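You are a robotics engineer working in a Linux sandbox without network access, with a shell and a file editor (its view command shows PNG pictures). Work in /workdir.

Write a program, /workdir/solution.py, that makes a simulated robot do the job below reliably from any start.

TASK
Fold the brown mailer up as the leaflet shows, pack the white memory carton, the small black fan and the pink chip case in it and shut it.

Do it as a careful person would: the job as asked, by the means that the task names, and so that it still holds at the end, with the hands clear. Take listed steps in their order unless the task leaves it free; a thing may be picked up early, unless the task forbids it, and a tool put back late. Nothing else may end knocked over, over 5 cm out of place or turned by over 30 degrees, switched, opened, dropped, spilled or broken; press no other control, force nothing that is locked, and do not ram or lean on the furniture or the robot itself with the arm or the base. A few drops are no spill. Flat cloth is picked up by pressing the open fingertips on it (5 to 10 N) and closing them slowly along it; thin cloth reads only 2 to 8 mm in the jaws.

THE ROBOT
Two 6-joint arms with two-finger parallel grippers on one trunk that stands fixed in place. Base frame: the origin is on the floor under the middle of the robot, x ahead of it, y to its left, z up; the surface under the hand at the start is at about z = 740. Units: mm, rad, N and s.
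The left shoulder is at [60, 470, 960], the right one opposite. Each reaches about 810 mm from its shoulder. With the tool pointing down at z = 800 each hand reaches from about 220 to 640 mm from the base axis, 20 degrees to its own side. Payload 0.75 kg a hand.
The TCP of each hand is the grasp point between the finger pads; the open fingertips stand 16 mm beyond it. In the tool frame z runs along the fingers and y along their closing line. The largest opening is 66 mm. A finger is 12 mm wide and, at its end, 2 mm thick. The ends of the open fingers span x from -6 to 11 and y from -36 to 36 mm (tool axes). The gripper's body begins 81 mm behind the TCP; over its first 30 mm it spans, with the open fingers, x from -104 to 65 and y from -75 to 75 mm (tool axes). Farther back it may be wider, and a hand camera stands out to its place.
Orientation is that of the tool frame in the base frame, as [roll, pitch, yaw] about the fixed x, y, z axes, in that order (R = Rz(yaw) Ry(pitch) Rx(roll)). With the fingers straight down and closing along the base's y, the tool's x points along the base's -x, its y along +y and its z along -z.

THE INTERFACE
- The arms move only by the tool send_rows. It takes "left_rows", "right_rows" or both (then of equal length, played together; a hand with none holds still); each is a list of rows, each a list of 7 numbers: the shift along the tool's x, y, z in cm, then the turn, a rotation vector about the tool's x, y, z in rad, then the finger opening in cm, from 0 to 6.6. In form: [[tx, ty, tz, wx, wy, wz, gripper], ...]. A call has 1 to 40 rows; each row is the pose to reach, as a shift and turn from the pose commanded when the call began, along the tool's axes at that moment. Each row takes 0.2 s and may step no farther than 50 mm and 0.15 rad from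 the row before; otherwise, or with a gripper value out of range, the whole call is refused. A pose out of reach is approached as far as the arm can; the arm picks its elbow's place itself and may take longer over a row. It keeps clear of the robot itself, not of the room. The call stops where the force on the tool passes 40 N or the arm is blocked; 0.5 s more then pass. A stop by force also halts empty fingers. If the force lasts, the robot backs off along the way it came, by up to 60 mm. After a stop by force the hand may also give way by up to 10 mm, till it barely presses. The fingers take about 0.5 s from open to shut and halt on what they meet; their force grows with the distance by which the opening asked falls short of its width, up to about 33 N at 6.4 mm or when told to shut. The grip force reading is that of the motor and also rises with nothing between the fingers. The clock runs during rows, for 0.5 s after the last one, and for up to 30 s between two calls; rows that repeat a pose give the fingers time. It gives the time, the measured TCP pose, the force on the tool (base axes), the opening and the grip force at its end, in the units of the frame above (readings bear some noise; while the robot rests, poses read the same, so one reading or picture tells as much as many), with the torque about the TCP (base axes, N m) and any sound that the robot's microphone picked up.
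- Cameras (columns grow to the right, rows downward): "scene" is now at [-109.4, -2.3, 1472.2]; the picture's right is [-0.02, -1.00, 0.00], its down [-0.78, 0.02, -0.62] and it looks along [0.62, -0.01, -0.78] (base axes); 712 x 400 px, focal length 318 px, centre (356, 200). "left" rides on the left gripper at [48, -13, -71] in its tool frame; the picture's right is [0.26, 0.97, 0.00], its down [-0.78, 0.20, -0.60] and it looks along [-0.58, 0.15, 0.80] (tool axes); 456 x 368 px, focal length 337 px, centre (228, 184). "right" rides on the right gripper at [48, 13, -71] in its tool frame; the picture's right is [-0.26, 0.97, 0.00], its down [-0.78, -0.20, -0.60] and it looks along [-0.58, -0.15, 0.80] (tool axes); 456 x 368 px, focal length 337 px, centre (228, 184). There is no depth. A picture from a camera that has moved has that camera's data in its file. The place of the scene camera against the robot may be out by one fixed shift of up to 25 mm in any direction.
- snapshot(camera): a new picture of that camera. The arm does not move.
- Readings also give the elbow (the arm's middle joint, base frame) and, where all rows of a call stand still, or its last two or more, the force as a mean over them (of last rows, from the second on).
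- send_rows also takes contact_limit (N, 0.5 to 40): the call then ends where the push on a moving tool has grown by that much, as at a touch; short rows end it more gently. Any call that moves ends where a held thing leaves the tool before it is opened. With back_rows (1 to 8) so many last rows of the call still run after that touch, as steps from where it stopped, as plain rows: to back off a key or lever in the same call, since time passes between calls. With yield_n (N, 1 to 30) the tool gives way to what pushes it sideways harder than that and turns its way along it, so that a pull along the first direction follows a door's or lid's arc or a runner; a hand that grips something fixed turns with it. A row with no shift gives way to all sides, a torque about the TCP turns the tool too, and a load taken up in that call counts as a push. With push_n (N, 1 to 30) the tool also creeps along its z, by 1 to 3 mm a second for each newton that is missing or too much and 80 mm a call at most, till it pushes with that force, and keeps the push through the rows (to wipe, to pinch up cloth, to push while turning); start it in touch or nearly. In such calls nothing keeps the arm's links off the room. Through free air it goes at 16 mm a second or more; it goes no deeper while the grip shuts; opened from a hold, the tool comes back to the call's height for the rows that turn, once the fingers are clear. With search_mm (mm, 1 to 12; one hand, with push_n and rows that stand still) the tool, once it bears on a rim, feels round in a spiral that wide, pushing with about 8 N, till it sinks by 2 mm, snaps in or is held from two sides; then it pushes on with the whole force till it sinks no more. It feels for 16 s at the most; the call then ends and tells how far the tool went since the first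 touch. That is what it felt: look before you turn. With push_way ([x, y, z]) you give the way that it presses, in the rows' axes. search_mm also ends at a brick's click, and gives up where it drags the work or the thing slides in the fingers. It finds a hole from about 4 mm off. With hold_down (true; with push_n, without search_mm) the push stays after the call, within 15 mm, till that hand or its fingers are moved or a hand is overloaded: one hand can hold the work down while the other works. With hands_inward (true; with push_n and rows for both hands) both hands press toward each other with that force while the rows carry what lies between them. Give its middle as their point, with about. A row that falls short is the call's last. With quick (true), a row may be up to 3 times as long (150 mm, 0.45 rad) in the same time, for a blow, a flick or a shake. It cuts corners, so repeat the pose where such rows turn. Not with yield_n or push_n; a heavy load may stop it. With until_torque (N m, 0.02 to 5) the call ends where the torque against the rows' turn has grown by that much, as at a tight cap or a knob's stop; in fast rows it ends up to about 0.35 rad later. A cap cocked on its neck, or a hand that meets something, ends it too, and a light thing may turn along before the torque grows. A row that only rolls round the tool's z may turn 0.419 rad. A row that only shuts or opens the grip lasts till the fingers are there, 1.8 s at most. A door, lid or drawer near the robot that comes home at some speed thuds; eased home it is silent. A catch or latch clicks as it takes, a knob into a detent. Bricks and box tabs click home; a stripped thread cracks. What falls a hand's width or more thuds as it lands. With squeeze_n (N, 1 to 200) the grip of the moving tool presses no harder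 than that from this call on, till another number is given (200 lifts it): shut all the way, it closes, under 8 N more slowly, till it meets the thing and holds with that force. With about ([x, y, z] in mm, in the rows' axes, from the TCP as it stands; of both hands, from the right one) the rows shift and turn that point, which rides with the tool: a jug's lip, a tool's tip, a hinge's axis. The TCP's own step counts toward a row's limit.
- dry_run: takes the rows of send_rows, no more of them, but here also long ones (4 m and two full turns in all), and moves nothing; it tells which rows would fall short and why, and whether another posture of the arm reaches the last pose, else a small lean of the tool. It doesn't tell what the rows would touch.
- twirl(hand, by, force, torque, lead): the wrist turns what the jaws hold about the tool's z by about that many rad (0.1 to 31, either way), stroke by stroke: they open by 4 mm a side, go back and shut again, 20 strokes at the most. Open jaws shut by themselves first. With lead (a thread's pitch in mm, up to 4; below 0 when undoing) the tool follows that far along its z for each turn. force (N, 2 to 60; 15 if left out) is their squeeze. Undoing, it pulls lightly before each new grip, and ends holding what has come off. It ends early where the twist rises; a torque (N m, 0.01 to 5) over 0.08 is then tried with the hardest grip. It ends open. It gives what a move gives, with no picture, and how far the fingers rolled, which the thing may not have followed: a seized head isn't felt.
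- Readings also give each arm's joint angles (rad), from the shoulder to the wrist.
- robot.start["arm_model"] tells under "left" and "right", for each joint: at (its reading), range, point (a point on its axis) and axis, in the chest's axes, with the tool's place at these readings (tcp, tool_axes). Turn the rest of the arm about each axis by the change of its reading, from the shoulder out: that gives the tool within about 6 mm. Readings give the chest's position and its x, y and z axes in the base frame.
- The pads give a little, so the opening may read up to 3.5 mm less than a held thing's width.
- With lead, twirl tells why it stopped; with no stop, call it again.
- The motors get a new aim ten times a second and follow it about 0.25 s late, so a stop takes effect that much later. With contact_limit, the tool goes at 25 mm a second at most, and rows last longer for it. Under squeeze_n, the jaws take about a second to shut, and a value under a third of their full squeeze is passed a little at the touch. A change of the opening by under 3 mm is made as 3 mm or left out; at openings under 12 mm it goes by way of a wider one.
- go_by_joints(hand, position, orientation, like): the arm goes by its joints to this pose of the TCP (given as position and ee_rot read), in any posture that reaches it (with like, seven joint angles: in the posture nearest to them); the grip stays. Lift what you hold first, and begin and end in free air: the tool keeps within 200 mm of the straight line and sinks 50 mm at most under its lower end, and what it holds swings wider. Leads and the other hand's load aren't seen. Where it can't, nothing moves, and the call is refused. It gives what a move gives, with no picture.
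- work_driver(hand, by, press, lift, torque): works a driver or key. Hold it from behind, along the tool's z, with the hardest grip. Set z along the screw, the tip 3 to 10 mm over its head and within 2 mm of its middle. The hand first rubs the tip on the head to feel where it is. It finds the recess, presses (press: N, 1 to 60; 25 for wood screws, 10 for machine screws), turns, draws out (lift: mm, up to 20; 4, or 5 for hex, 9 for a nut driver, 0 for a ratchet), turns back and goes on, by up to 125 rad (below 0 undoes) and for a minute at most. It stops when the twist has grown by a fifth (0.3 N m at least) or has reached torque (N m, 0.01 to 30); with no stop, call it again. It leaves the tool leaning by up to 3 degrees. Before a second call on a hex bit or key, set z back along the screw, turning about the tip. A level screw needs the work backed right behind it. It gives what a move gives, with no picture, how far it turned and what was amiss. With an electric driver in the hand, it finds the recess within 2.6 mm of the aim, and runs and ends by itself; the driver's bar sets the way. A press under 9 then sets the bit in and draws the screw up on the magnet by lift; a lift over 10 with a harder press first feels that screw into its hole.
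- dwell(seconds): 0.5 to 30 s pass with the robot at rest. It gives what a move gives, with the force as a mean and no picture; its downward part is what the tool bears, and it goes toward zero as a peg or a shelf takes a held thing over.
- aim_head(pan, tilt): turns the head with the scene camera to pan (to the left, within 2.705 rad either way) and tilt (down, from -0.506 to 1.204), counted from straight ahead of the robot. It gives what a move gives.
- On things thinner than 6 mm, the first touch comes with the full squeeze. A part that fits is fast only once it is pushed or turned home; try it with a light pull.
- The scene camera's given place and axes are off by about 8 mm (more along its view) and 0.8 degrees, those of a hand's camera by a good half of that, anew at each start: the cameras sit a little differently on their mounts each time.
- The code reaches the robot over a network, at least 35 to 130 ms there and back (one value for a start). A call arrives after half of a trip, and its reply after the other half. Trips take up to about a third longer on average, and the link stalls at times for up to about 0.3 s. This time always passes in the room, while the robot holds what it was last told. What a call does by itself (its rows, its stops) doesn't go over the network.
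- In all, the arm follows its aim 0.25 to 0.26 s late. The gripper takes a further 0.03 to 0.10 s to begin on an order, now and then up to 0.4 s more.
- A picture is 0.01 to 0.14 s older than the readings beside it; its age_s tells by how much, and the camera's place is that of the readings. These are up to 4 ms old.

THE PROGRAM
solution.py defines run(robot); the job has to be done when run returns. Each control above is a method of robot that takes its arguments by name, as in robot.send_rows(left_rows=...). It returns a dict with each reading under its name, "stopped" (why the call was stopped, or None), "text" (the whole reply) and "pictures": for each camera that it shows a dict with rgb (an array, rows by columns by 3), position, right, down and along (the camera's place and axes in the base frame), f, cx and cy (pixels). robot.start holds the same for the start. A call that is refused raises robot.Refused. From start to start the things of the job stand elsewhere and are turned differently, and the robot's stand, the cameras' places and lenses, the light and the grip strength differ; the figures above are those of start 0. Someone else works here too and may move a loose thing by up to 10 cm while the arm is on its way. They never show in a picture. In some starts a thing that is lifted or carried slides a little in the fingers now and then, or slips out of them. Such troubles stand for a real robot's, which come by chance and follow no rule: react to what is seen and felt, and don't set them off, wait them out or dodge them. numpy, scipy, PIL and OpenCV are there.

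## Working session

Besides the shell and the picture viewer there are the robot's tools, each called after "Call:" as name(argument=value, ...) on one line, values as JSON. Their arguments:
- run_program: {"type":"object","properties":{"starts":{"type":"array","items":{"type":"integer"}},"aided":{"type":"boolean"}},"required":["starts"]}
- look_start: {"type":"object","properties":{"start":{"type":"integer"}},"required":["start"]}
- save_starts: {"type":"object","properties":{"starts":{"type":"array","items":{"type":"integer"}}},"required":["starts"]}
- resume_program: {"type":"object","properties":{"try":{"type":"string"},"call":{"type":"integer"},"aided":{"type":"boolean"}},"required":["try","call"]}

Start 0 reads:
t: 0.0
left_position: [360.1, 212.8, 1036.4]
left_ee_rot: [3.133, -0.007, 3.141]
left_force: [0.0, 0.6, -0.2]
left_moment: [0.0, -0.02, 0.0]
left_gripper_width: 66.0
left_grasp_force: 0.1
left_joint angles: [0.709, 0.131, 0.0, 1.485, -0.002, 1.538, 0.707]
left_elbow: [134.1, 405.9, 1250.1]
right_position: [280.2, -74.1, 1036.9]
right_ee_rot: [-3.133, -0.007, -3.141]
right_force: [0.2, 0.7, -1.1]
right_moment: [-0.04, -0.02, 0.01]
right_gripper_width: 66.0
right_grasp_force: 0.0
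right_joint angles: [1.063, 0.337, 0.0, 1.19, 0.002, 1.627, 1.061]
right_elbow: [136.1, -334.1, 1222.8]
chest position: [0.1, 0.1, 960.0]
chest axes: [[1.0, 0.0004, 0.0], [-0.0004, 1.0, 0.0], [0.0, 0.0, 1.0]]
head pan, tilt: [-0.023, 0.901]
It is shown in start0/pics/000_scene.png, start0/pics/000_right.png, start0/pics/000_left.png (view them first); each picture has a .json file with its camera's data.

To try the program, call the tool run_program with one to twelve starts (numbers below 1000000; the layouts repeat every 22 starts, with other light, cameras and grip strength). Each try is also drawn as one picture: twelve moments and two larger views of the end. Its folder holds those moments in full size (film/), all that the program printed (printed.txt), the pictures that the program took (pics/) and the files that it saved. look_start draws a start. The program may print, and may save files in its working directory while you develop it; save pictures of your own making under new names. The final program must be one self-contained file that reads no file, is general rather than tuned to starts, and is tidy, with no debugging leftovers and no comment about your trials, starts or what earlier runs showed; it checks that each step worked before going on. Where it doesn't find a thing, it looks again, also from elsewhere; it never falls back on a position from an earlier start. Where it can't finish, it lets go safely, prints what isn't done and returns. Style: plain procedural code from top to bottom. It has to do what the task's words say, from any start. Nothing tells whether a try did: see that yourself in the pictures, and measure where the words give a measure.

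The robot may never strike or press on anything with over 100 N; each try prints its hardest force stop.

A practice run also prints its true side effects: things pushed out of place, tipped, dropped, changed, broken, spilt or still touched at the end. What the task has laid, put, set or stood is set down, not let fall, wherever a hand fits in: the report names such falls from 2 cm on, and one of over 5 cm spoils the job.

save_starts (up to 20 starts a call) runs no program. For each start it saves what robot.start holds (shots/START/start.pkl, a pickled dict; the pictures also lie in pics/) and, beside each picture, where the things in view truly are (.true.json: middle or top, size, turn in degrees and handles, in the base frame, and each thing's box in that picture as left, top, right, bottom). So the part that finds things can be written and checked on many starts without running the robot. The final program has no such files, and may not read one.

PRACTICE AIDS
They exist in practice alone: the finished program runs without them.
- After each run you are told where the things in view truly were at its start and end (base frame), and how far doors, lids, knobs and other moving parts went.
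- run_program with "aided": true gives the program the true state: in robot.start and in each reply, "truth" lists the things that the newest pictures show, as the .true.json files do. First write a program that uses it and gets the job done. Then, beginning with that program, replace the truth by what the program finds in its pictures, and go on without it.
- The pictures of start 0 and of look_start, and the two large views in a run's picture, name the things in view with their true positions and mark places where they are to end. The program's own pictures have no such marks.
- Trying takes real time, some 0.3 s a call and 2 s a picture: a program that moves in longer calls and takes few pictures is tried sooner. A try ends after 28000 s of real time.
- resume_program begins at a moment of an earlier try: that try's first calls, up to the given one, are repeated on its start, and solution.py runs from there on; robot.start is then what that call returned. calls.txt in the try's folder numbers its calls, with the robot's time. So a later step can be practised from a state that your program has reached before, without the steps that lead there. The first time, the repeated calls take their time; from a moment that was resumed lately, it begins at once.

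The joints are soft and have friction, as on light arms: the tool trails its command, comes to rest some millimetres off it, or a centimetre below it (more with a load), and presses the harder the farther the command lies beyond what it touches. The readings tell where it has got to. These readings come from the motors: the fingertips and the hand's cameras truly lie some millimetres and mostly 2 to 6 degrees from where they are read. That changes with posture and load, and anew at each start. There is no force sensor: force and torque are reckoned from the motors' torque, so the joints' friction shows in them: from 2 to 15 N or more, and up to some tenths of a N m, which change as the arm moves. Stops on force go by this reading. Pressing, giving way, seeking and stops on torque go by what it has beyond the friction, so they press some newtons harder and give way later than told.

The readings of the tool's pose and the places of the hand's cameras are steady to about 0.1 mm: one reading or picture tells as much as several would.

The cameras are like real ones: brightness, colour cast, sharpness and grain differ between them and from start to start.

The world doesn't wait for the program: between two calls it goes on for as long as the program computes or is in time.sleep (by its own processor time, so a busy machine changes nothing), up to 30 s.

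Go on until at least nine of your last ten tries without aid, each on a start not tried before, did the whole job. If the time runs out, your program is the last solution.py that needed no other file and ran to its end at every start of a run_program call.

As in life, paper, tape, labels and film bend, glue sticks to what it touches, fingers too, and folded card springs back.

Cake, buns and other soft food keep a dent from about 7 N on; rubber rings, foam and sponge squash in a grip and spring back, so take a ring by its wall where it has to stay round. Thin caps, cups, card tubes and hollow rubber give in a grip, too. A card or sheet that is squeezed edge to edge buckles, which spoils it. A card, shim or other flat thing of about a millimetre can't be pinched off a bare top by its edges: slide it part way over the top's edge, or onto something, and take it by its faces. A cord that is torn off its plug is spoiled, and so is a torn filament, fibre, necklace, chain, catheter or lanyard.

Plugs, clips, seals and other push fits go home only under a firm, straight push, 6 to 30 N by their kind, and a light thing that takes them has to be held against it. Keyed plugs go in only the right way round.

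```bash
cd /workdir; ls -laR . | head -50; for f in start0/pics/*.json; do echo $f; cat $f; echo; done; nproc; free -g; python3 --version; pip list 2>/dev/null
```

```text
.:
total 16
drwxr-xr-x  4 agent agent 4096 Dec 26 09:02 .
drwxr-xr-x 22 root  root  4096 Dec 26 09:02 ..
drwxr-xr-x  2 agent agent 4096 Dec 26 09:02 pics
drwxr-xr-x  3 agent agent 4096 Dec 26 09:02 start0

./pics:
total 8
drwxr-xr-x 2 agent agent 4096 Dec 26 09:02 .
drwxr-xr-x 4 agent agent 4096 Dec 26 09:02 ..

./start0:
total 12
drwxr-xr-x 3 agent agent 4096 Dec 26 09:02 .
drwxr-xr-x 4 agent agent 4096 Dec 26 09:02 ..
drwxr-xr-x 2 agent agent 4096 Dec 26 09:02 pics

./start0/pics:
total 928
drwxr-xr-x 2 agent agent   4096 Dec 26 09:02 .
drwxr-xr-x 3 agent agent   4096 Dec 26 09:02 ..
-rw-r--r-- 1 agent agent    196 Jan  1  1970 000_left.json
-rw-r--r-- 1 agent agent 281009 Jan  1  1970 000_left.png
-rw-r--r-- 1 agent agent    196 Jan  1  1970 000_right.json
-rw-r--r-- 1 agent agent 251210 Jan  1  1970 000_right.png
-rw-r--r-- 1 agent agent    195 Jan  1  1970 000_scene.json
-rw-r--r-- 1 agent agent 391075 Jan  1  1970 000_scene.png
start0/pics/000_left.json
{"position": [312.6, 199.6, 1109.4], "right": [-0.2566, 0.9664, 0.0093], "down": [0.7801, 0.2015, 0.5924], "along": [0.5706, 0.1592, -0.8056], "f": 336.7, "cx": 228.0, "cy": 184.0, "age_s": 0.022}
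start0/pics/000_right.json
{"position": [232.8, -61.2, 1107.8], "right": [0.254, 0.9671, -0.0114], "down": [0.7803, -0.1979, 0.5932], "along": [0.5714, -0.1596, -0.805], "f": 336.7, "cx": 228.0, "cy": 184.0, "age_s": 0.045}
start0/pics/000_scene.json
{"position": [-109.4, -2.3, 1472.2], "right": [-0.0226, -0.9997, 0.0], "down": [-0.783, 0.0177, -0.6217], "along": [0.6216, -0.014, -0.7832], "f": 318.0, "cx": 356.0, "cy": 200.0, "age_s": 0.032}
2
               total        used        free      shared  buff/cache   available
Mem:               3           0           3           0           0           3
Swap:              0           0           0
Python 3.13.15
```

View /workdir/start0/pics/000_scene.png

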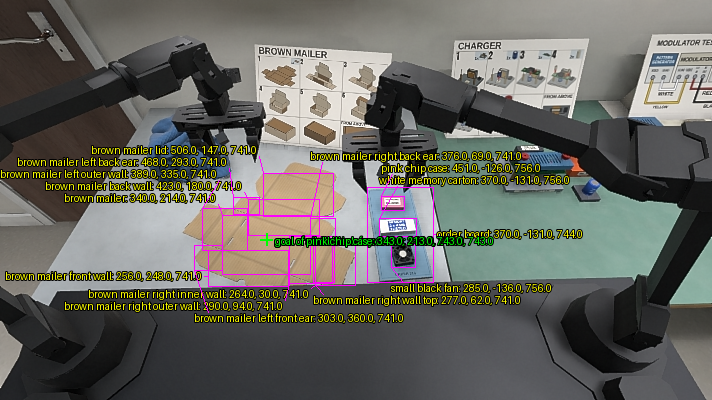

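View /workdir/start0/pics/000_right.png

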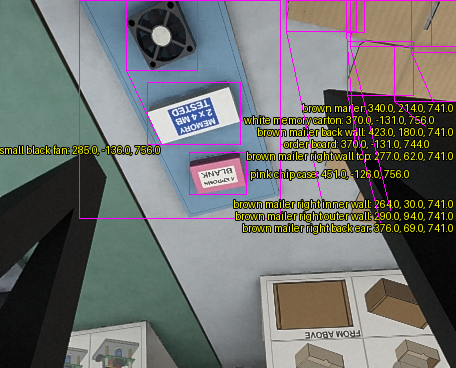

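View /workdir/start0/pics/000_left.png

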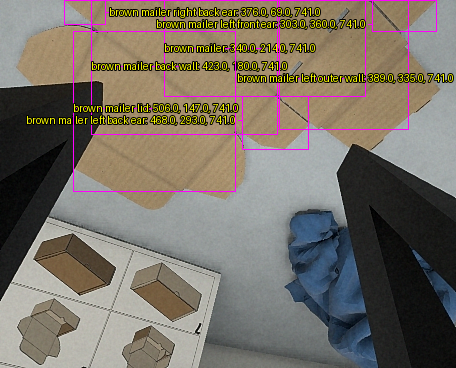

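Call:
save_starts(starts=[0,1,2,3,4,5,6,7,8,9,10,11,12,13,14,15,16,17,18,19])

```text
shots/0: start.pkl, pics/000_scene.true.json, pics/000_right.true.json, pics/000_left.true.json
shots/1: start.pkl, pics/000_scene.true.json, pics/000_right.true.json, pics/000_left.true.json
shots/2: start.pkl, pics/000_scene.true.json, pics/000_right.true.json, pics/000_left.true.json
shots/3: start.pkl, pics/000_scene.true.json, pics/000_right.true.json, pics/000_left.true.json
shots/4: start.pkl, pics/000_scene.true.json, pics/000_right.true.json, pics/000_left.true.json
shots/5: start.pkl, pics/000_scene.true.json, pics/000_right.true.json, pics/000_left.true.json
shots/6: start.pkl, pics/000_scene.true.json, pics/000_right.true.json, pics/000_left.true.json
shots/7: start.pkl, pics/000_scene.true.json, pics/000_right.true.json, pics/000_left.true.json
shots/8: start.pkl, pics/000_scene.true.json, pics/000_right.true.json, pics/000_left.true.json
shots/9: start.pkl, pics/000_scene.true.json, pics/000_right.true.json, pics/000_left.true.json
shots/10: start.pkl, pics/000_scene.true.json, pics/000_right.true.json, pics/000_left.true.json
shots/11: start.pkl, pics/000_scene.true.json, pics/000_right.true.json, pics/000_left.true.json
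shots/12: start.pkl, pics/000_scene.true.json, pics/000_right.true.json, pics/000_left.true.json
shots/13: start.pkl, pics/000_scene.true.json, pics/000_right.true.json, pics/000_left.true.json
shots/14: start.pkl, pics/000_scene.true.json, pics/000_right.true.json, pics/000_left.true.json
shots/15: start.pkl, pics/000_scene.true.json, pics/000_right.true.json, pics/000_left.true.json
shots/16: start.pkl, pics/000_scene.true.json, pics/000_right.true.json, pics/000_left.true.json
shots/17: start.pkl, pics/000_scene.true.json, pics/000_right.true.json, pics/000_left.true.json
shots/18: start.pkl, pics/000_scene.true.json, pics/000_right.true.json, pics/000_left.true.json
shots/19: start.pkl, pics/000_scene.true.json, pics/000_right.true.json, pics/000_left.true.json
```

```bash
cd /workdir; ls -R shots | head -40; cat shots/0/pics/*scene.true.json; python3 -c "
import cv2, scipy, numpy, PIL; print(cv2.__version__, scipy.__version__, numpy.__version__, PIL.__version__)"
```

```text
shots:
0
1
10
11
12
13
14
15
16
17
18
19
2
3
4
5
6
7
8
9

shots/0:
pics
start.pkl

shots/0/pics:
000_left.json
000_left.png
000_left.true.json
000_right.json
000_right.png
000_right.true.json
000_scene.json
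000_scene.png
000_scene.true.json

shots/1:
pics
start.pkl
{"time_s": 0.0, "things": [{"name": "brown mailer", "centre": [340.0, 214.0, 741.0], "size": [196.0, 118.0, 3.0], "yaw": -112.0, "tilt": 0, "foot_top_z": [740.0, 743.0], "box": [222, 215, 310, 274]}, {"name": "white memory carton", "centre": [370.0, -131.0, 756.0], "size": [92.0, 40.0, 17.0], "yaw": -86.0, "tilt": 0, "foot_top_z": [748.0, 765.0], "box": [379, 218, 416, 236]}, {"name": "brown mailer inside", "top": [343.0, 213.0, 743.0], "size": [152.0, 91.0], "yaw": -112.0}, {"name": "small black fan", "centre": [285.0, -136.0, 756.0], "size": [50.0, 50.0, 16.0], "yaw": -82.0, "tilt": 0, "foot_top_z": [748.0, 764.0], "box": [391, 244, 415, 267]}, {"name": "pink chip case", "centre": [451.0, -126.0, 756.0], "size": [62.0, 42.0, 16.0], "yaw": -91.0, "tilt": 0, "foot_top_z": [748.0, 764.0], "box": [381, 196, 404, 210]}, {"name": "brown mailer back wall", "centre": [423.0, 180.0, 741.0], "moves": "turns", "axis": [-0.38, -0.93, 0.0], "pivot": [394.0, 192.0, 741.0], "now": -0.0, "shut_open": [90.0, 0.0], "box": [248, 199, 319, 235]}, {"name": "order board", "centre": [370.0, -131.0, 744.0], "size": [130.0, 290.0, 8.0], "yaw": -86.0, "tilt": 0, "foot_top_z": [740.0, 748.0], "box": [367, 187, 433, 282]}, {"name": "brown mailer right inner wall", "centre": [264.0, 30.0, 741.0], "handles": [[256.0, 8.0, 741.0]], "moves": "turns", "axis": [-0.93, 0.38, 0.0], "pivot": [276.0, 59.0, 741.0], "now": 0.0, "shut_open": [90.0, 0.0], "box": [315, 245, 355, 285]}, {"name": "brown mailer front wall", "centre": [256.0, 248.0, 741.0], "moves": "turns", "axis": [0.38, 0.93, 0.0], "pivot": [285.0, 237.0, 741.0], "now": 0.0, "shut_open": [90.0, 0.0], "box": [208, 250, 288, 286]}, {"name": "brown mailer right wall top", "centre": [277.0,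 62.0, 741.0], "moves": "turns", "axis": [-0.93, 0.38, 0.0], "pivot": [279.0, 65.0, 741.0], "now": 0.0, "shut_open": [90.0, 0.0], "box": [313, 244, 334, 282]}, {"name": "brown mailer left outer wall", "centre": [389.0, 335.0, 741.0], "moves": "turns", "axis": [0.93, -0.38, 0.0], "pivot": [377.0, 305.0, 741.0], "now": -0.0, "shut_open": [90.0, 0.0], "box": [202, 208, 247, 250]}, {"name": "brown mailer right outer wall", "centre": [290.0, 94.0, 741.0], "moves": "turns", "axis": [-0.93, 0.38, 0.0], "pivot": [302.0, 123.0, 741.0], "now": -0.0, "shut_open": [90.0, 0.0], "box": [289, 236, 332, 283]}, {"name": "brown mailer left back ear", "centre": [468.0, 293.0, 741.0], "handles": [[472.0, 314.0, 741.0]], "moves": "turns", "axis": [0.93, -0.38, 0.0], "pivot": [460.0, 268.0, 741.0], "now": 0.0, "shut_open": [90.0, 0.0], "box": [233, 197, 259, 214]}, {"name": "brown mailer right back ear", "centre": [376.0, 69.0, 741.0], "handles": [[365.0, 51.0, 741.0]], "moves": "turns", "axis": [-0.93, 0.38, 0.0], "pivot": [388.0, 92.0, 741.0], "now": 0.0, "shut_open": [90.0, 0.0], "box": [310, 218, 335, 240]}, {"name": "brown mailer left front ear", "centre": [303.0, 360.0, 741.0], "handles": [[314.0, 378.0, 741.0]], "moves": "turns", "axis": [0.93, -0.38, 0.0], "pivot": [291.0, 337.0, 741.0], "now": -0.0, "shut_open": [90.0, 0.0], "box": [194, 245, 222, 270]}, {"name": "brown mailer lid", "centre": [506.0, 147.0, 741.0], "moves": "turns", "axis": [-0.38, -0.93, 0.0], "pivot": [453.0, 168.0, 741.0], "now": -0.0, "shut_open": [90.0, 0.0], "box": [263, 173, 333, 216]}]}4.12.0 1.16.1 2.3.5 12.3.0
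```

```bash
cd /workdir; python3 -c "
import json,pickle,glob
for s in range(20):
    print('---',s)
    seen={}
    for c in ['scene','left','right']:
        for t in json.load(open(f'shots/{s}/pics/000_{c}.true.json'))['things']:
            seen[t['name']]=t
    for n in ['brown mailer','brown mailer inside','white memory carton','small black fan','pink chip case','order board']:
        t=seen.get(n)
        if t: print(n,t.get('centre',t.get('top')),t['size'],t['yaw'])
    print([n for n in seen if not n.startswith('brown') and n not in ['white memory carton','small black fan','pink chip case','order board']])
d=pickle.load(open('shots/0/start.pkl','rb'))
for k,v in d.items():
    if k!='pictures': print(k,v)
"

```

```text
--- 0
brown mailer [340.0, 214.0, 741.0] [196.0, 118.0, 3.0] -112.0
brown mailer inside [343.0, 213.0, 743.0] [152.0, 91.0] -112.0
white memory carton [370.0, -131.0, 756.0] [92.0, 40.0, 17.0] -86.0
small black fan [285.0, -136.0, 756.0] [50.0, 50.0, 16.0] -82.0
pink chip case [451.0, -126.0, 756.0] [62.0, 42.0, 16.0] -91.0
order board [370.0, -131.0, 744.0] [130.0, 290.0, 8.0] -86.0
[]
--- 1
brown mailer [334.0, 189.0, 741.0] [196.0, 118.0, 3.0] -62.0
brown mailer inside [337.0, 191.0, 743.0] [152.0, 91.0] -62.0
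white memory carton [521.0, -195.0, 756.0] [92.0, 40.0, 17.0] 10.0
small black fan [536.0, -279.0, 756.0] [50.0, 50.0, 16.0] 14.0
pink chip case [507.0, -114.0, 756.0] [62.0, 42.0, 16.0] 5.0
[]
--- 2
brown mailer [384.0, 177.0, 741.0] [196.0, 118.0, 3.0] -74.0
brown mailer inside [387.0, 178.0, 743.0] [152.0, 91.0] -74.0
white memory carton [478.0, -255.0, 756.0] [92.0, 40.0, 17.0] 60.0
small black fan [551.0, -298.0, 756.0] [50.0, 50.0, 16.0] 64.0
pink chip case [407.0, -214.0, 756.0] [62.0, 42.0, 16.0] 55.0
order board [478.0, -255.0, 744.0] [130.0, 290.0, 8.0] 60.0
[]
--- 3
brown mailer [407.0, 193.0, 741.0] [196.0, 118.0, 3.0] -90.0
brown mailer inside [411.0, 193.0, 743.0] [152.0, 91.0] -90.0
white memory carton [469.0, -188.0, 756.0] [92.0, 40.0, 17.0] -84.0
small black fan [385.0, -197.0, 756.0] [50.0, 50.0, 16.0] -80.0
pink chip case [551.0, -179.0, 756.0] [62.0, 42.0, 16.0] -89.0
order board [469.0, -188.0, 744.0] [130.0, 290.0, 8.0] -84.0
[]
--- 4
brown mailer [405.0, 150.0, 742.0] [196.0, 118.0, 3.0] -70.0
brown mailer inside [409.0, 151.0, 743.0] [152.0, 91.0] -70.0
white memory carton [384.0, -255.0, 756.0] [92.0, 40.0, 17.0] -125.0
small black fan [315.0, -206.0, 756.0] [50.0, 50.0, 16.0] -121.0
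pink chip case [451.0, -302.0, 756.0] [62.0, 42.0, 16.0] -130.0
order board [384.0, -255.0, 744.0] [130.0, 290.0, 8.0] -125.0
[]
--- 5
brown mailer [324.0, 231.0, 741.0] [196.0, 118.0, 3.0] -96.0
brown mailer inside [328.0, 231.0, 743.0] [152.0, 91.0] -96.0
white memory carton [486.0, -197.0, 756.0] [92.0, 40.0, 17.0] 32.0
small black fan [531.0, -269.0, 756.0] [50.0, 50.0, 16.0] 36.0
pink chip case [443.0, -128.0, 756.0] [62.0, 42.0, 16.0] 27.0
order board [486.0, -197.0, 744.0] [130.0, 290.0, 8.0] 32.0
[]
--- 6
brown mailer [341.0, 49.0, 741.0] [196.0, 118.0, 3.0] -77.0
brown mailer inside [345.0, 50.0, 743.0] [152.0, 91.0] -77.0
white memory carton [401.0, -261.0, 756.0] [92.0, 40.0, 17.0] -85.0
small black fan [316.0, -269.0, 756.0] [50.0, 50.0, 16.0] -81.0
pink chip case [482.0, -254.0, 756.0] [62.0, 42.0, 16.0] -90.0
order board [401.0, -261.0, 744.0] [130.0, 290.0, 8.0] -85.0
[]
--- 7
brown mailer [281.0, 207.0, 741.0] [196.0, 118.0, 3.0] -63.0
brown mailer inside [285.0, 209.0, 743.0] [152.0, 91.0] -63.0
white memory carton [506.0, -163.0, 756.0] [92.0, 40.0, 17.0] -3.0
small black fan [503.0, -248.0, 756.0] [50.0, 50.0, 16.0] 1.0
pink chip case [510.0, -81.0, 756.0] [62.0, 42.0, 16.0] -8.0
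[]
--- 8
brown mailer [317.0, 221.0, 741.0] [196.0, 118.0, 3.0] -78.0
brown mailer inside [321.0, 221.0, 743.0] [152.0, 91.0] -78.0
white memory carton [524.0, -154.0, 756.0] [92.0, 40.0, 17.0] -95.0
small black fan [440.0, -146.0, 756.0] [50.0, 50.0, 16.0] -91.0
pink chip case [606.0, -161.0, 756.0] [62.0, 42.0, 16.0] -100.0
[]
--- 9
brown mailer [295.0, 278.0, 741.0] [196.0, 118.0, 3.0] -87.0
brown mailer inside [299.0, 278.0, 743.0] [152.0, 91.0] -87.0
white memory carton [445.0, -147.0, 756.0] [92.0, 40.0, 17.0] 27.0
small black fan [483.0, -223.0, 756.0] [50.0, 50.0, 16.0] 31.0
pink chip case [408.0, -74.0, 756.0] [62.0, 42.0, 16.0] 22.0
order board [445.0, -147.0, 744.0] [130.0, 290.0, 8.0] 27.0
[]
--- 10
brown mailer [273.0, 107.0, 741.0] [196.0, 118.0, 3.0] -108.0
brown mailer inside [276.0, 105.0, 743.0] [152.0, 91.0] -108.0
white memory carton [429.0, -253.0, 756.0] [92.0, 40.0, 17.0] -68.0
small black fan [350.0, -284.0, 756.0] [50.0, 50.0, 16.0] -64.0
pink chip case [505.0, -223.0, 756.0] [62.0, 42.0, 16.0] -73.0
order board [429.0, -253.0, 744.0] [130.0, 290.0, 8.0] -68.0
[]
--- 11
brown mailer [316.0, 181.0, 741.0] [196.0, 118.0, 3.0] -76.0
brown mailer inside [320.0, 182.0, 743.0] [152.0, 91.0] -76.0
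white memory carton [510.0, -237.0, 756.0] [92.0, 40.0, 17.0] -176.0
small black fan [505.0, -153.0, 756.0] [50.0, 50.0, 16.0] -172.0
pink chip case [516.0, -319.0, 756.0] [62.0, 42.0, 16.0] 179.0
order board [510.0, -237.0, 744.0] [130.0, 290.0, 8.0] -176.0
['red thumb nut']
--- 12
brown mailer [299.0, 90.0, 742.0] [196.0, 118.0, 3.0] -69.0
brown mailer inside [303.0, 92.0, 743.0] [152.0, 91.0] -69.0
white memory carton [403.0, -336.0, 756.0] [92.0, 40.0, 17.0] 160.0
small black fan [432.0, -256.0, 756.0] [50.0, 50.0, 16.0] 164.0
pink chip case [376.0, -414.0, 756.0] [62.0, 42.0, 16.0] 155.0
order board [403.0, -336.0, 744.0] [130.0, 290.0, 8.0] 160.0
[]
--- 13
brown mailer [282.0, 190.0, 741.0] [196.0, 118.0, 3.0] -112.0
brown mailer inside [286.0, 189.0, 743.0] [152.0, 91.0] -112.0
white memory carton [499.0, -176.0, 756.0] [92.0, 40.0, 17.0] -161.0
small black fan [471.0, -95.0, 756.0] [50.0, 50.0, 16.0] -157.0
pink chip case [526.0, -253.0, 756.0] [62.0, 42.0, 16.0] -166.0
order board [499.0, -176.0, 744.0] [130.0, 290.0, 8.0] -161.0
[]
--- 14
brown mailer [400.0, 173.0, 741.0] [196.0, 118.0, 3.0] -88.0
brown mailer inside [404.0, 173.0, 743.0] [152.0, 91.0] -88.0
white memory carton [505.0, -231.0, 756.0] [92.0, 40.0, 17.0] -85.0
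small black fan [420.0, -239.0, 756.0] [50.0, 50.0, 16.0] -81.0
pink chip case [587.0, -223.0, 756.0] [62.0, 42.0, 16.0] -90.0
order board [505.0, -231.0, 744.0] [130.0, 290.0, 8.0] -85.0
[]
--- 15
brown mailer [298.0, 75.0, 741.0] [196.0, 118.0, 3.0] -82.0
brown mailer inside [302.0, 76.0, 743.0] [152.0, 91.0] -82.0
white memory carton [419.0, -257.0, 756.0] [92.0, 40.0, 17.0] -76.0
small black fan [336.0, -278.0, 756.0] [50.0, 50.0, 16.0] -72.0
pink chip case [498.0, -236.0, 756.0] [62.0, 42.0, 16.0] -81.0
order board [419.0, -257.0, 744.0] [130.0, 290.0, 8.0] -76.0
['red thumb nut', 'spacer sleeve']
--- 16
brown mailer [373.0, 243.0, 741.0] [196.0, 118.0, 3.0] -71.0
brown mailer inside [377.0, 244.0, 743.0] [152.0, 91.0] -71.0
white memory carton [499.0, -107.0, 756.0] [92.0, 40.0, 17.0] 80.0
small black fan [583.0, -122.0, 756.0] [50.0, 50.0, 16.0] 84.0
pink chip case [419.0, -92.0, 756.0] [62.0, 42.0, 16.0] 75.0
[]
--- 17
brown mailer [273.0, 163.0, 741.0] [196.0, 118.0, 3.0] -65.0
brown mailer inside [276.0, 165.0, 743.0] [152.0, 91.0] -65.0
white memory carton [410.0, -237.0, 756.0] [92.0, 40.0, 17.0] -112.0
small black fan [331.0, -206.0, 756.0] [50.0, 50.0, 16.0] -108.0
pink chip case [486.0, -268.0, 756.0] [62.0, 42.0, 16.0] -117.0
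order board [410.0, -237.0, 744.0] [130.0, 290.0, 8.0] -112.0
[]
--- 18
brown mailer [409.0, 205.0, 741.0] [196.0, 118.0, 3.0] -88.0
brown mailer inside [413.0, 205.0, 743.0] [152.0, 91.0] -88.0
white memory carton [503.0, -183.0, 756.0] [92.0, 40.0, 17.0] -127.0
small black fan [435.0, -131.0, 756.0] [50.0, 50.0, 16.0] -123.0
pink chip case [568.0, -233.0, 756.0] [62.0, 42.0, 16.0] -132.0
[]
--- 19
brown mailer [248.0, 62.0, 741.0] [196.0, 118.0, 3.0] -102.0
brown mailer inside [251.0, 61.0, 743.0] [152.0, 91.0] -102.0
white memory carton [438.0, -331.0, 756.0] [92.0, 40.0, 17.0] -119.0
small black fan [364.0, -290.0, 756.0] [50.0, 50.0, 16.0] -115.0
pink chip case [510.0, -371.0, 756.0] [62.0, 42.0, 16.0] -124.0
[]
stopped None
text t: 0.0
left_position: [360.1, 212.8, 1036.4]
left_ee_rot: [3.133, -0.007, 3.141]
left_force: [0.0, 0.6, -0.2]
left_moment: [0.0, -0.02, 0.0]
left_gripper_width: 66.0
left_grasp_force: 0.1
left_joint angles: [0.709, 0.131, 0.0, 1.485, -0.002, 1.538, 0.707]
left_elbow: [134.1, 405.9, 1250.1]
right_position: [280.2, -74.1, 1036.9]
right_ee_rot: [-3.133, -0.007, -3.141]
right_force: [0.2, 0.7, -1.1]
right_moment: [-0.04, -0.02, 0.01]
right_gripper_width: 66.0
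right_grasp_force: 0.0
right_joint angles: [1.063, 0.337, 0.0, 1.19, 0.002, 1.627, 1.061]
right_elbow: [136.1, -334.1, 1222.8]
chest position: [0.1, 0.1, 960.0]
chest axes: [[1.0, 0.0004, 0.0], [-0.0004, 1.0, 0.0], [0.0, 0.0, 1.0]]
head pan, tilt: [-0.023, 0.901]
t 0.0
left_position [360.1, 212.8, 1036.4]
left_ee_rot [3.133, -0.007, 3.141]
left_force [0.0, 0.6, -0.2]
left_moment [0.0, -0.02, 0.0]
left_gripper_width 66.0
left_grasp_force 0.1
left_joint angles [0.709, 0.131, 0.0, 1.485, -0.002, 1.538, 0.707]
left_elbow [134.1, 405.9, 1250.1]
right_position [280.2, -74.1, 1036.9]
right_ee_rot [-3.133, -0.007, -3.141]
right_force [0.2, 0.7, -1.1]
right_moment [-0.04, -0.02, 0.01]
right_gripper_width 66.0
right_grasp_force 0.0
right_joint angles [1.063, 0.337, 0.0, 1.19, 0.002, 1.627, 1.061]
right_elbow [136.1, -334.1, 1222.8]
chest position [0.1, 0.1, 960.0]
chest axes [[1.0, 0.0004, 0.0], [-0.0004, 1.0, 0.0], [0.0, 0.0, 1.0]]
head pan, tilt [-0.023, 0.901]
arm_model {'left': {'at': [0.70913, 0.13073, 0.0, 1.48475, -0.00122, 1.53833, 0.70721], 'range': [[-3.05433, 3.05433], [-1.81514, 1.22173], [0.0, 0.0], [0.03491, 3.10669], [-3.05433, 3.05433], [-1.8326, 2.19911], [-3.05433, 3.05433]], 'point': [[60.0, 470.0, -48.1], [60.0, 470.0, 0.0], [60.0, 470.0, 0.0], [134.5, 406.1, 289.7], [286.1, 276.0, 280.8], [361.9, 210.9, 276.3], [361.0, 211.8, 171.6]], 'axis': [[0.0, 0.0, -1.0], [0.6512, 0.7589, 0.0], [0.0, 0.0, 0.0], [0.6512, 0.7589, 0.0], [-0.7581, 0.6506, 0.0446], [0.6512, 0.7589, 0.0012], [0.0084, -0.0088, 0.9999]], 'slides': [False, False, False, False, False, False, False], 'tcp': [360.3, 212.7, 76.6], 'tool_axes': [[-1.0, 0.0011, 0.0076], [0.0012, 1.0, 0.0088], [-0.0076, 0.0088, -0.9999]]}, 'right': {'at': [1.06221, 0.33702, 0.0, 1.18962, 0.00244, 1.62665, 1.06116], 'range':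 [[-3.05433, 3.05433], [-1.81514, 1.22173], [0.0, 0.0], [0.03491, 3.10669], [-3.05433, 3.05433], [-1.8326, 2.19911], [-3.05433, 3.05433]], 'point': [[60.0, -470.0, -48.0], [60.0, -470.0, 0.0], [60.0, -470.0, 0.0], [135.7, -334.3, 263.4], [233.0, -159.7, 272.3], [281.6, -72.5, 276.7], [280.8, -73.4, 171.9]], 'axis': [[0.0, 0.0, 1.0], [-0.8734, 0.4869, 0.0], [0.0, 0.0, 0.0], [-0.8734, 0.4869, 0.0], [0.4865, 0.8726, 0.0441], [-0.8735, 0.4869, 0.0024], [-0.0078, -0.009, -0.9999]], 'slides': [False, False, False, False, False, False, False], 'tcp': [280.1, -74.3, 76.9], 'tool_axes': [[-1.0, -0.0003, 0.007], [-0.0004, 1.0, -0.009], [-0.007, -0.009, -0.9999]]}}
```

```bash
cd /workdir; mkdir -p tmp; python3 -c "
import cv2,numpy as np
ims=[cv2.imread(f'shots/{s}/pics/000_scene.png') for s in range(20)]
for k in range(0,20,6):
    a=ims[k:k+6]
    while len(a)<6: a.append(np.zeros_like(ims[0]))
    cv2.imwrite(f'tmp/m{k}.png',np.vstack([np.hstack(a[i:i+2]) for i in (0,2,4)]))
cv2.imwrite('tmp/a.png',cv2.resize(ims[0][30:300,160:460],None,fx=4,fy=4,interpolation=cv2.INTER_CUBIC))
"

```

```text
(no output)
```

View /workdir/tmp/a.png

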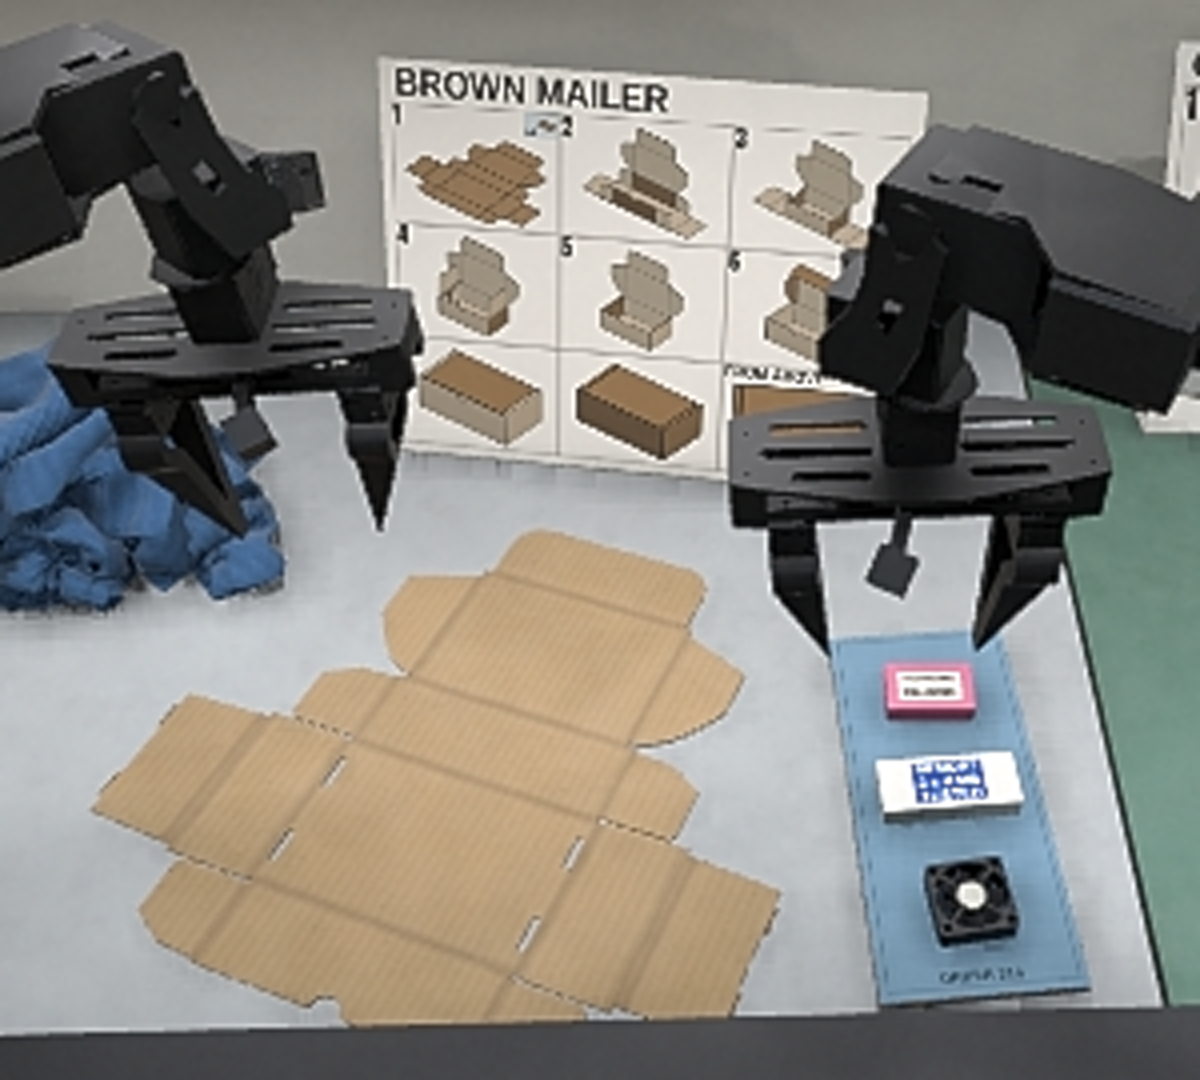

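View /workdir/tmp/m0.png

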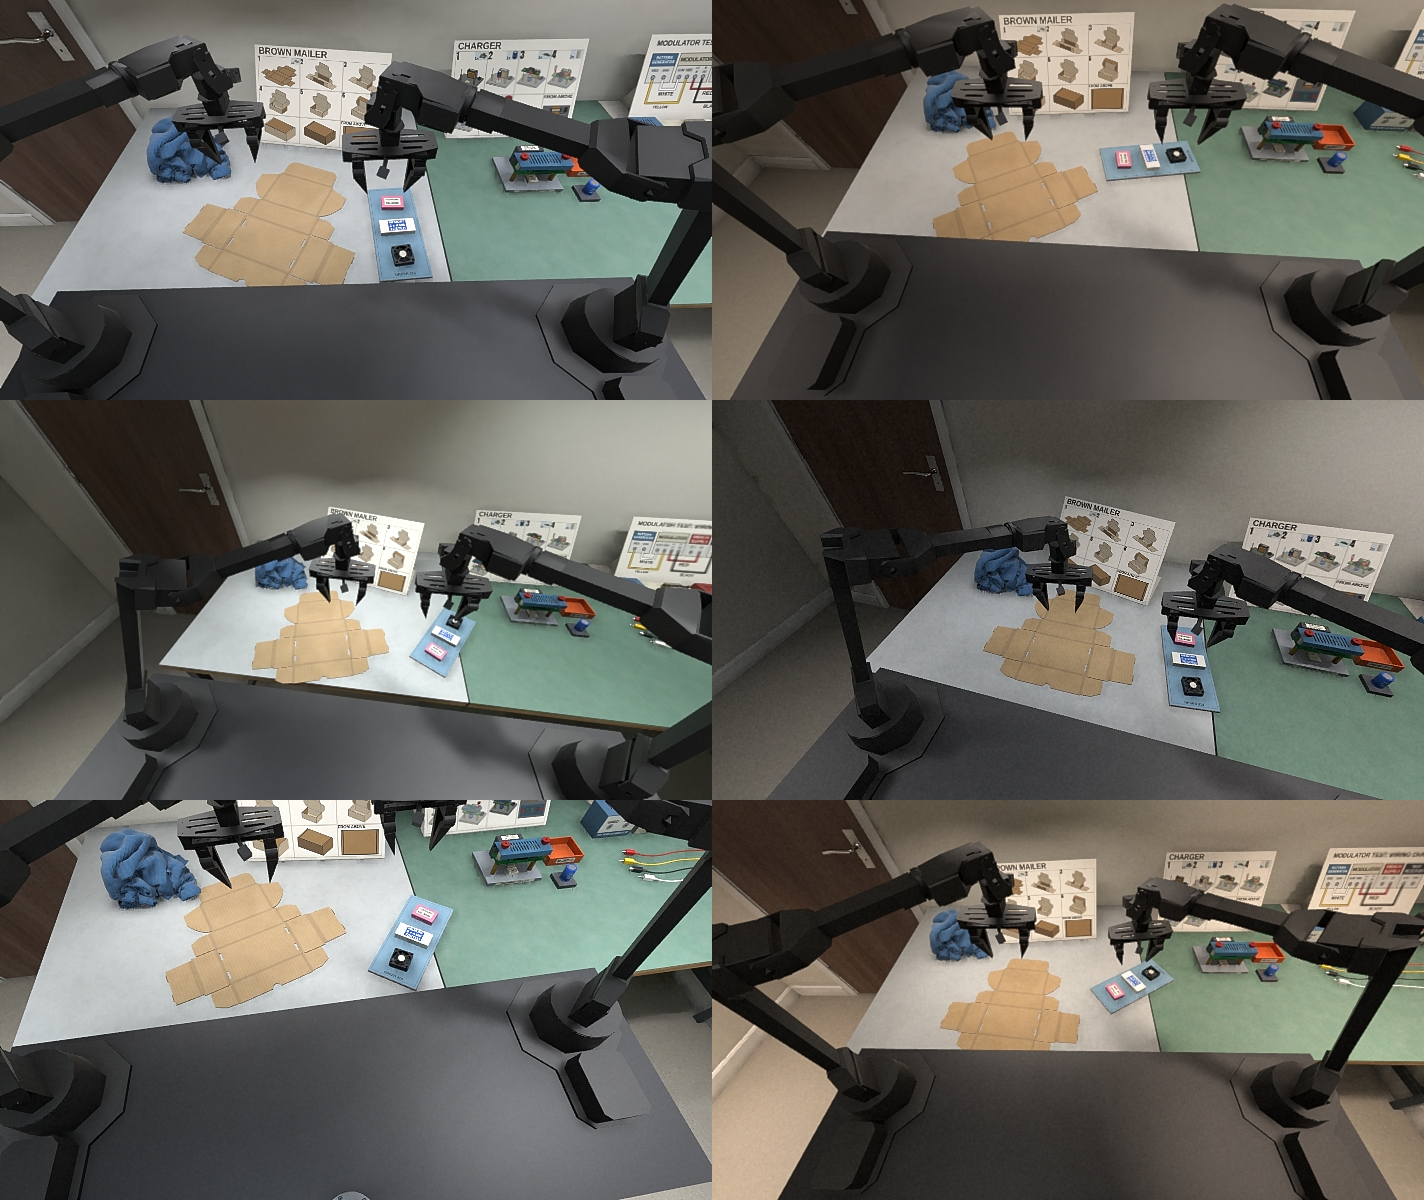

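```bash
cd /workdir; python3 -c "
import json,pickle,glob,numpy as np
from collections import defaultdict
D=defaultdict(list)
for s in range(20):
    seen={}
    for c in ['scene','left','right']:
        for t in json.load(open(f'shots/{s}/pics/000_{c}.true.json'))['things']:
            seen[t['name']]=t
    m=seen['brown mailer']; a=np.radians(m['yaw']); c=np.array(m['centre']);c[2]=740
    # u: toward back (lid), v: left
    R=np.array([[-np.sin(a),np.cos(a),0],[-np.cos(a),-np.sin(a),0],[0,0,1]])
    for n,t in seen.items():
        if 'pivot' in t:
            D[n].append(np.r_[R@(np.array(t['centre'])-c),R@(np.array(t['pivot'])-c),R@np.array(t['axis']),t['now'],t['shut_open'], R@(np.array(t['handles'][0])-c) if 'handles' in t else [0,0,0]])
np.set_printoptions(precision=1,suppress=True,linewidth=200)
for n,v in D.items(): print(n,len(v),np.mean(v,0), np.std(v,0)[9])
for s in range(20):
    d=pickle.load(open(f'shots/{s}/start.pkl','rb'))
    print(s,d['left_position'],d['right_position'],d['chest position'],d['head pan, tilt'],d['pictures']['scene']['position'],d['pictures']['scene']['f'],d['pictures']['left']['f'],d['pictures']['right']['f'], d['arm_model']['left']['point'][1])
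"

```

```text
brown mailer back wall 20 [90.7 -0.3  1.1 58.9 -0.   1.1 -0.  -1.   0.   0.  90.   0.   0.   0.   0. ] 0.04769696007084729
brown mailer right inner wall 17 [  -0.5 -199.2    1.1   -0.6 -168.1    1.1   -1.     0.     0.     0.    90.     0.    -0.7 -222.4    1.1] 0.0
brown mailer front wall 19 [-90.2   0.3   1.1 -59.1   0.3   1.1   0.    1.    0.    0.   90.    0.    0.    0.    0. ] 0.0
brown mailer right wall top 20 [  -0.5 -164.9    1.1   -0.5 -161.2    1.1   -1.     0.     0.     0.    90.     0.     0.     0.     0. ] 0.0
brown mailer left outer wall 17 [  0.5 129.9   1.1   0.3  98.3   1.1   1.   -0.    0.    0.   90.    0.    0.    0.    0. ] 0.0
brown mailer right outer wall 20 [  -0.4 -130.     1.1   -0.2  -98.3    1.1   -1.     0.     0.     0.    90.     0.     0.     0.     0. ] 0.0
brown mailer left back ear 14 [ 89.6 121.    1.1  91.5  94.7   1.1   1.   -0.    0.    0.   90.    0.   85.7 141.8   1.1] 0.0
brown mailer right back ear 19 [  88.8 -121.3    1.1   91.   -95.2    1.1   -1.     0.     0.     0.    90.     0.    84.9 -142.1    1.1] 0.0
brown mailer left front ear 11 [-88.7 121.5   1.1 -90.9  95.3   1.    1.   -0.    0.    0.   90.    0.  -84.7 142.1   1.1] 0.0
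brown mailer lid 10 [179.5  -0.5   1.1 121.9  -0.5   1.1  -0.   -1.    0.    0.   90.    0.    0.    0.    0. ] 0.09
brown mailer right front ear 15 [ -89.5 -120.8    1.1  -91.6  -94.6    1.1   -1.     0.     0.     0.    90.     0.   -85.8 -141.7    1.1] 0.0
brown mailer left wall top 6 [  0.9 164.9   1.2   0.7 161.5   1.2   1.   -0.    0.    0.   90.    0.    0.    0.    0. ] 0.0
brown mailer right lid wing 11 [ 179.6 -111.1    1.1  177.4  -87.5    1.1   -1.     0.    -0.     0.    90.     0.   191.8 -133.8    1.1] 0.0
brown mailer left inner wall 1 [  0.8 198.9   1.    0.8 168.1   1.    1.   -0.    0.    0.   90.    0.    1.1 222.5   1. ] 0.0
brown mailer left lid wing 2 [180.2 110.1   1.  177.6  87.    1.    1.    0.    0.    0.   90.    0.  192.6 132.5   1. ] 0.0
brown mailer tuck flap 1 [264.6   1.    1.  236.1   0.1   1.    0.   -1.    0.    0.   90.    0.  284.    1.1   1. ] 0.0
0 [360.1, 212.8, 1036.4] [280.2, -74.1, 1036.9] [0.1, 0.1, 960.0] [-0.023, 0.901] [-109.4   -2.3 1472.2] 318.0 336.7 336.7 [60.0, 470.0, 0.0]
1 [313.1, 166.5, 1042.5] [311.4, -168.3, 1049.4] [0.0, 0.1, 960.0] [0.063, 0.991] [-117.7    5.6 1463.7] 297.2 336.7 336.7 [60.0, 470.0, 0.0]
2 [343.7, 86.4, 1031.0] [314.8, -162.7, 1043.0] [-0.0, -0.1, 960.0] [0.119, 0.757] [ -99.4   12.7 1487. ] 247.5 336.7 336.7 [60.0, 470.0, 0.0]
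3 [380.0, 173.7, 979.5] [331.3, -124.5, 1003.2] [0.1, 0.0, 960.1] [0.269, 0.766] [-103.1   28.5 1486. ] 291.1 336.7 336.7 [60.0, 470.0, 0.0]
4 [340.9, 97.7, 1037.9] [366.0, -202.5, 1049.8] [0.1, 0.1, 960.0] [-0.154, 1.093] [-128.   -12.3 1455.1] 330.6 336.7 336.7 [60.0, 470.0, 0.0]
5 [310.3, 171.3, 1070.6] [389.5, -150.6, 971.2] [-0.1, 0.0, 959.9] [0.01, 0.941] [-113.     1.  1468.3] 248.2 336.7 336.7 [60.0, 470.0, 0.0]
6 [285.8, 48.3, 1053.5] [397.5, -367.9, 1071.5] [-0.2, -0.0, 960.0] [0.257, 1.073] [-127.8   20.8 1456.8] 281.2 336.7 336.7 [60.0, 470.0, 0.0]
7 [365.0, 205.6, 1040.2] [274.1, -93.1, 1075.8] [-0.0, -0.1, 959.9] [0.079, 0.902] [-109.9    7.7 1472. ] 289.2 336.7 336.7 [60.0, 470.0, 0.0]
8 [320.3, 151.8, 1015.6] [328.5, -132.1, 1032.8] [0.0, -0.0, 959.9] [0.246, 0.899] [-112.3   23.7 1472.3] 324.3 336.7 336.7 [60.0, 470.0, 0.0]
9 [347.6, 233.4, 1077.8] [335.0, -114.9, 1017.3] [-0.1, -0.0, 959.9] [-0.234, 1.068] [-126.8  -19.1 1457.1] 245.9 336.7 336.7 [60.0, 470.0, 0.0]
10 [284.0, 58.7, 1055.3] [390.0, -278.1, 1073.6] [0.1, 0.0, 960.0] [-0.147, 1.061] [-124.8  -12.1 1457.7] 281.1 336.7 336.7 [60.0, 470.0, 0.0]
11 [322.1, 148.5, 1033.7] [470.0, -294.7, 977.0] [-0.1, 0.1, 960.1] [-0.094, 0.894] [-109.4   -9.3 1472.8] 258.8 336.7 336.7 [60.0, 470.0, 0.0]
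12 [349.4, 55.7, 970.8] [380.8, -335.7, 1035.4] [-0.0, 0.0, 960.2] [0.037, 0.885] [-108.2    3.6 1473.7] 325.4 336.7 336.7 [60.0, 470.0, 0.0]
13 [311.9, 168.0, 1052.4] [331.1, -126.7, 1054.3] [-0.1, -0.1, 960.0] [0.052, 1.079] [-125.7    4.2 1456.3] 251.3 336.7 336.7 [60.0, 470.0, 0.0]
14 [339.9, 99.3, 998.4] [326.5, -137.4, 999.7] [-0.0, -0.1, 960.0] [-0.218, 0.99] [-119.4  -19.4 1463.8] 329.1 336.7 336.7 [60.0, 470.0, 0.0]
15 [285.2, 54.2, 1057.9] [432.1, -343.0, 1059.8] [-0.0, -0.1, 960.2] [-0.143, 0.913] [-111.5  -13.8 1471. ] 291.4 336.7 336.7 [60.0, 470.0, 0.0]
16 [366.3, 203.1, 1000.7] [277.1, -86.7, 1071.7] [-0.0, -0.1, 960.0] [-0.052, 0.942] [-113.1   -4.9 1468.2] 263.7 336.7 336.7 [60.0, 470.0, 0.0]
17 [340.7, 95.9, 1004.9] [385.3, -232.6, 1026.8] [-0.1, -0.1, 960.0] [-0.346, 0.96] [-120.   -31.3 1466.5] 290.3 336.7 336.7 [60.0, 470.0, 0.0]
18 [326.0, 137.6, 1010.5] [276.5, -85.6, 1052.3] [-0.1, 0.0, 960.0] [0.349, 1.052] [-128.1   28.7 1458.5] 275.7 336.7 336.7 [60.0, 470.0, 0.0]
19 [353.3, 22.1, 976.2] [397.7, -343.3, 1061.9] [-0.0, 0.2, 960.1] [0.129, 0.941] [-113.7   12.2 1468.3] 320.4 336.7 336.7 [60.0, 470.0, 0.0]
```

View /workdir/tmp/m6.png

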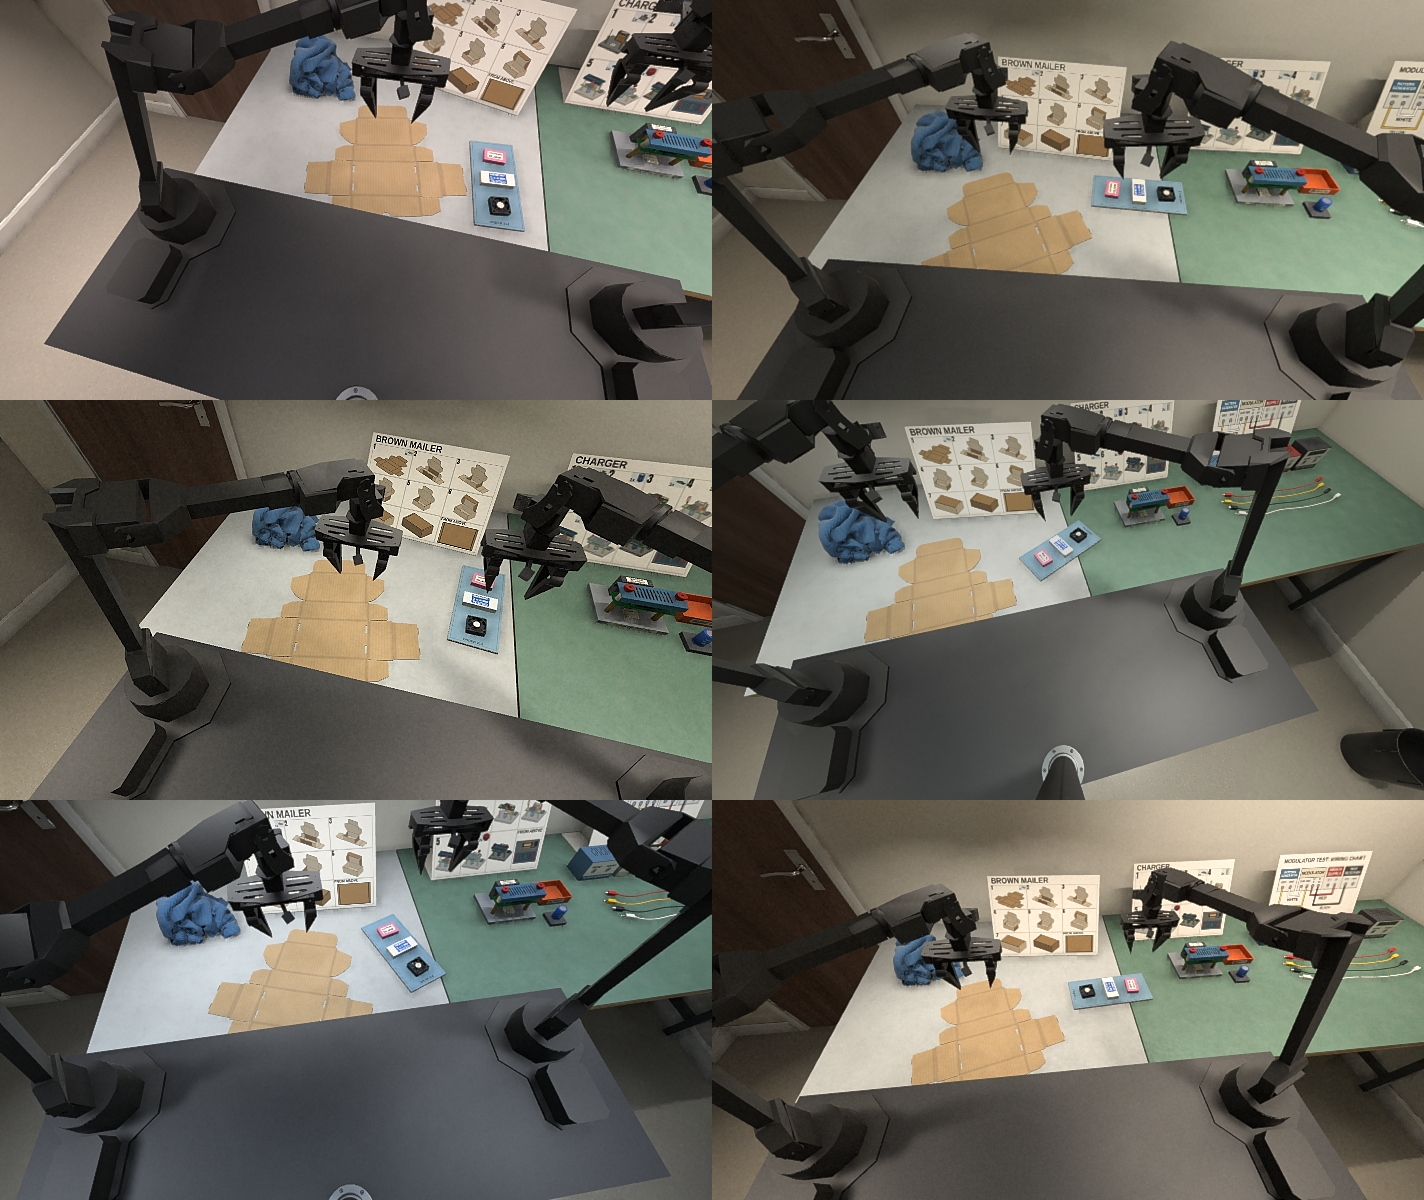

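```bash
cd /workdir; cat > solution.py <<'EOF'
import numpy as np, cv2, pickle
from scipy.spatial.transform import Rotation as Ro

def pose(r,h):
    return np.array(r[h+'_position'],float), Ro.from_euler('xyz',r[h+'_ee_rot']).as_matrix()

def run(robot):
    r=robot.start
    print(dir(robot))
    cmd={h:pose(r,h) for h in ('left','right')}
    def go(h,p,R,g=6.6):
        p0,R0=cmd[h]
        d=R0.T@(np.array(p)-p0); w=Ro.from_matrix(R0.T@R).as_rotvec()
        n=int(max(np.linalg.norm(d)/30,np.linalg.norm(w)/0.12))+1
        rows=[list(d*(i+1)/n/10)+list(w*(i+1)/n)+[g] for i in range(n)]
        rows+=[rows[-1]]*2
        r=robot.send_rows(**{h+'_rows':rows})
        cmd[h]=(np.array(p,float),R)
        print('GO',h,p,Ro.from_matrix(R).as_euler('xyz'));print(r['text']); print(r.keys(), r['pictures'].keys())
        return r
    D=np.diag([-1.,1,-1])
    def O(yaw=0,pitch=0): return Ro.from_euler('z',yaw,degrees=True).as_matrix()@Ro.from_euler('y',pitch,degrees=True).as_matrix()@D
    go('right',[350,-350,1050],O())
    go('left',[520,100,950],O(-15,-35))
    robot.snapshot(camera='left')
    go('left',[600,60,930],O(-25,-45))
    robot.snapshot(camera='left')
    go('left',[300,210,900],O(-22,35),0)
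    robot.snapshot(camera='left')
    robot.snapshot(camera='scene')
    go('left',[400,210,850],O(-22,35),0)
    r=robot.snapshot(camera='left')
    print(r.keys(), r['text'])
    print(r['truth'])
EOF
```

```text
(no output)
```

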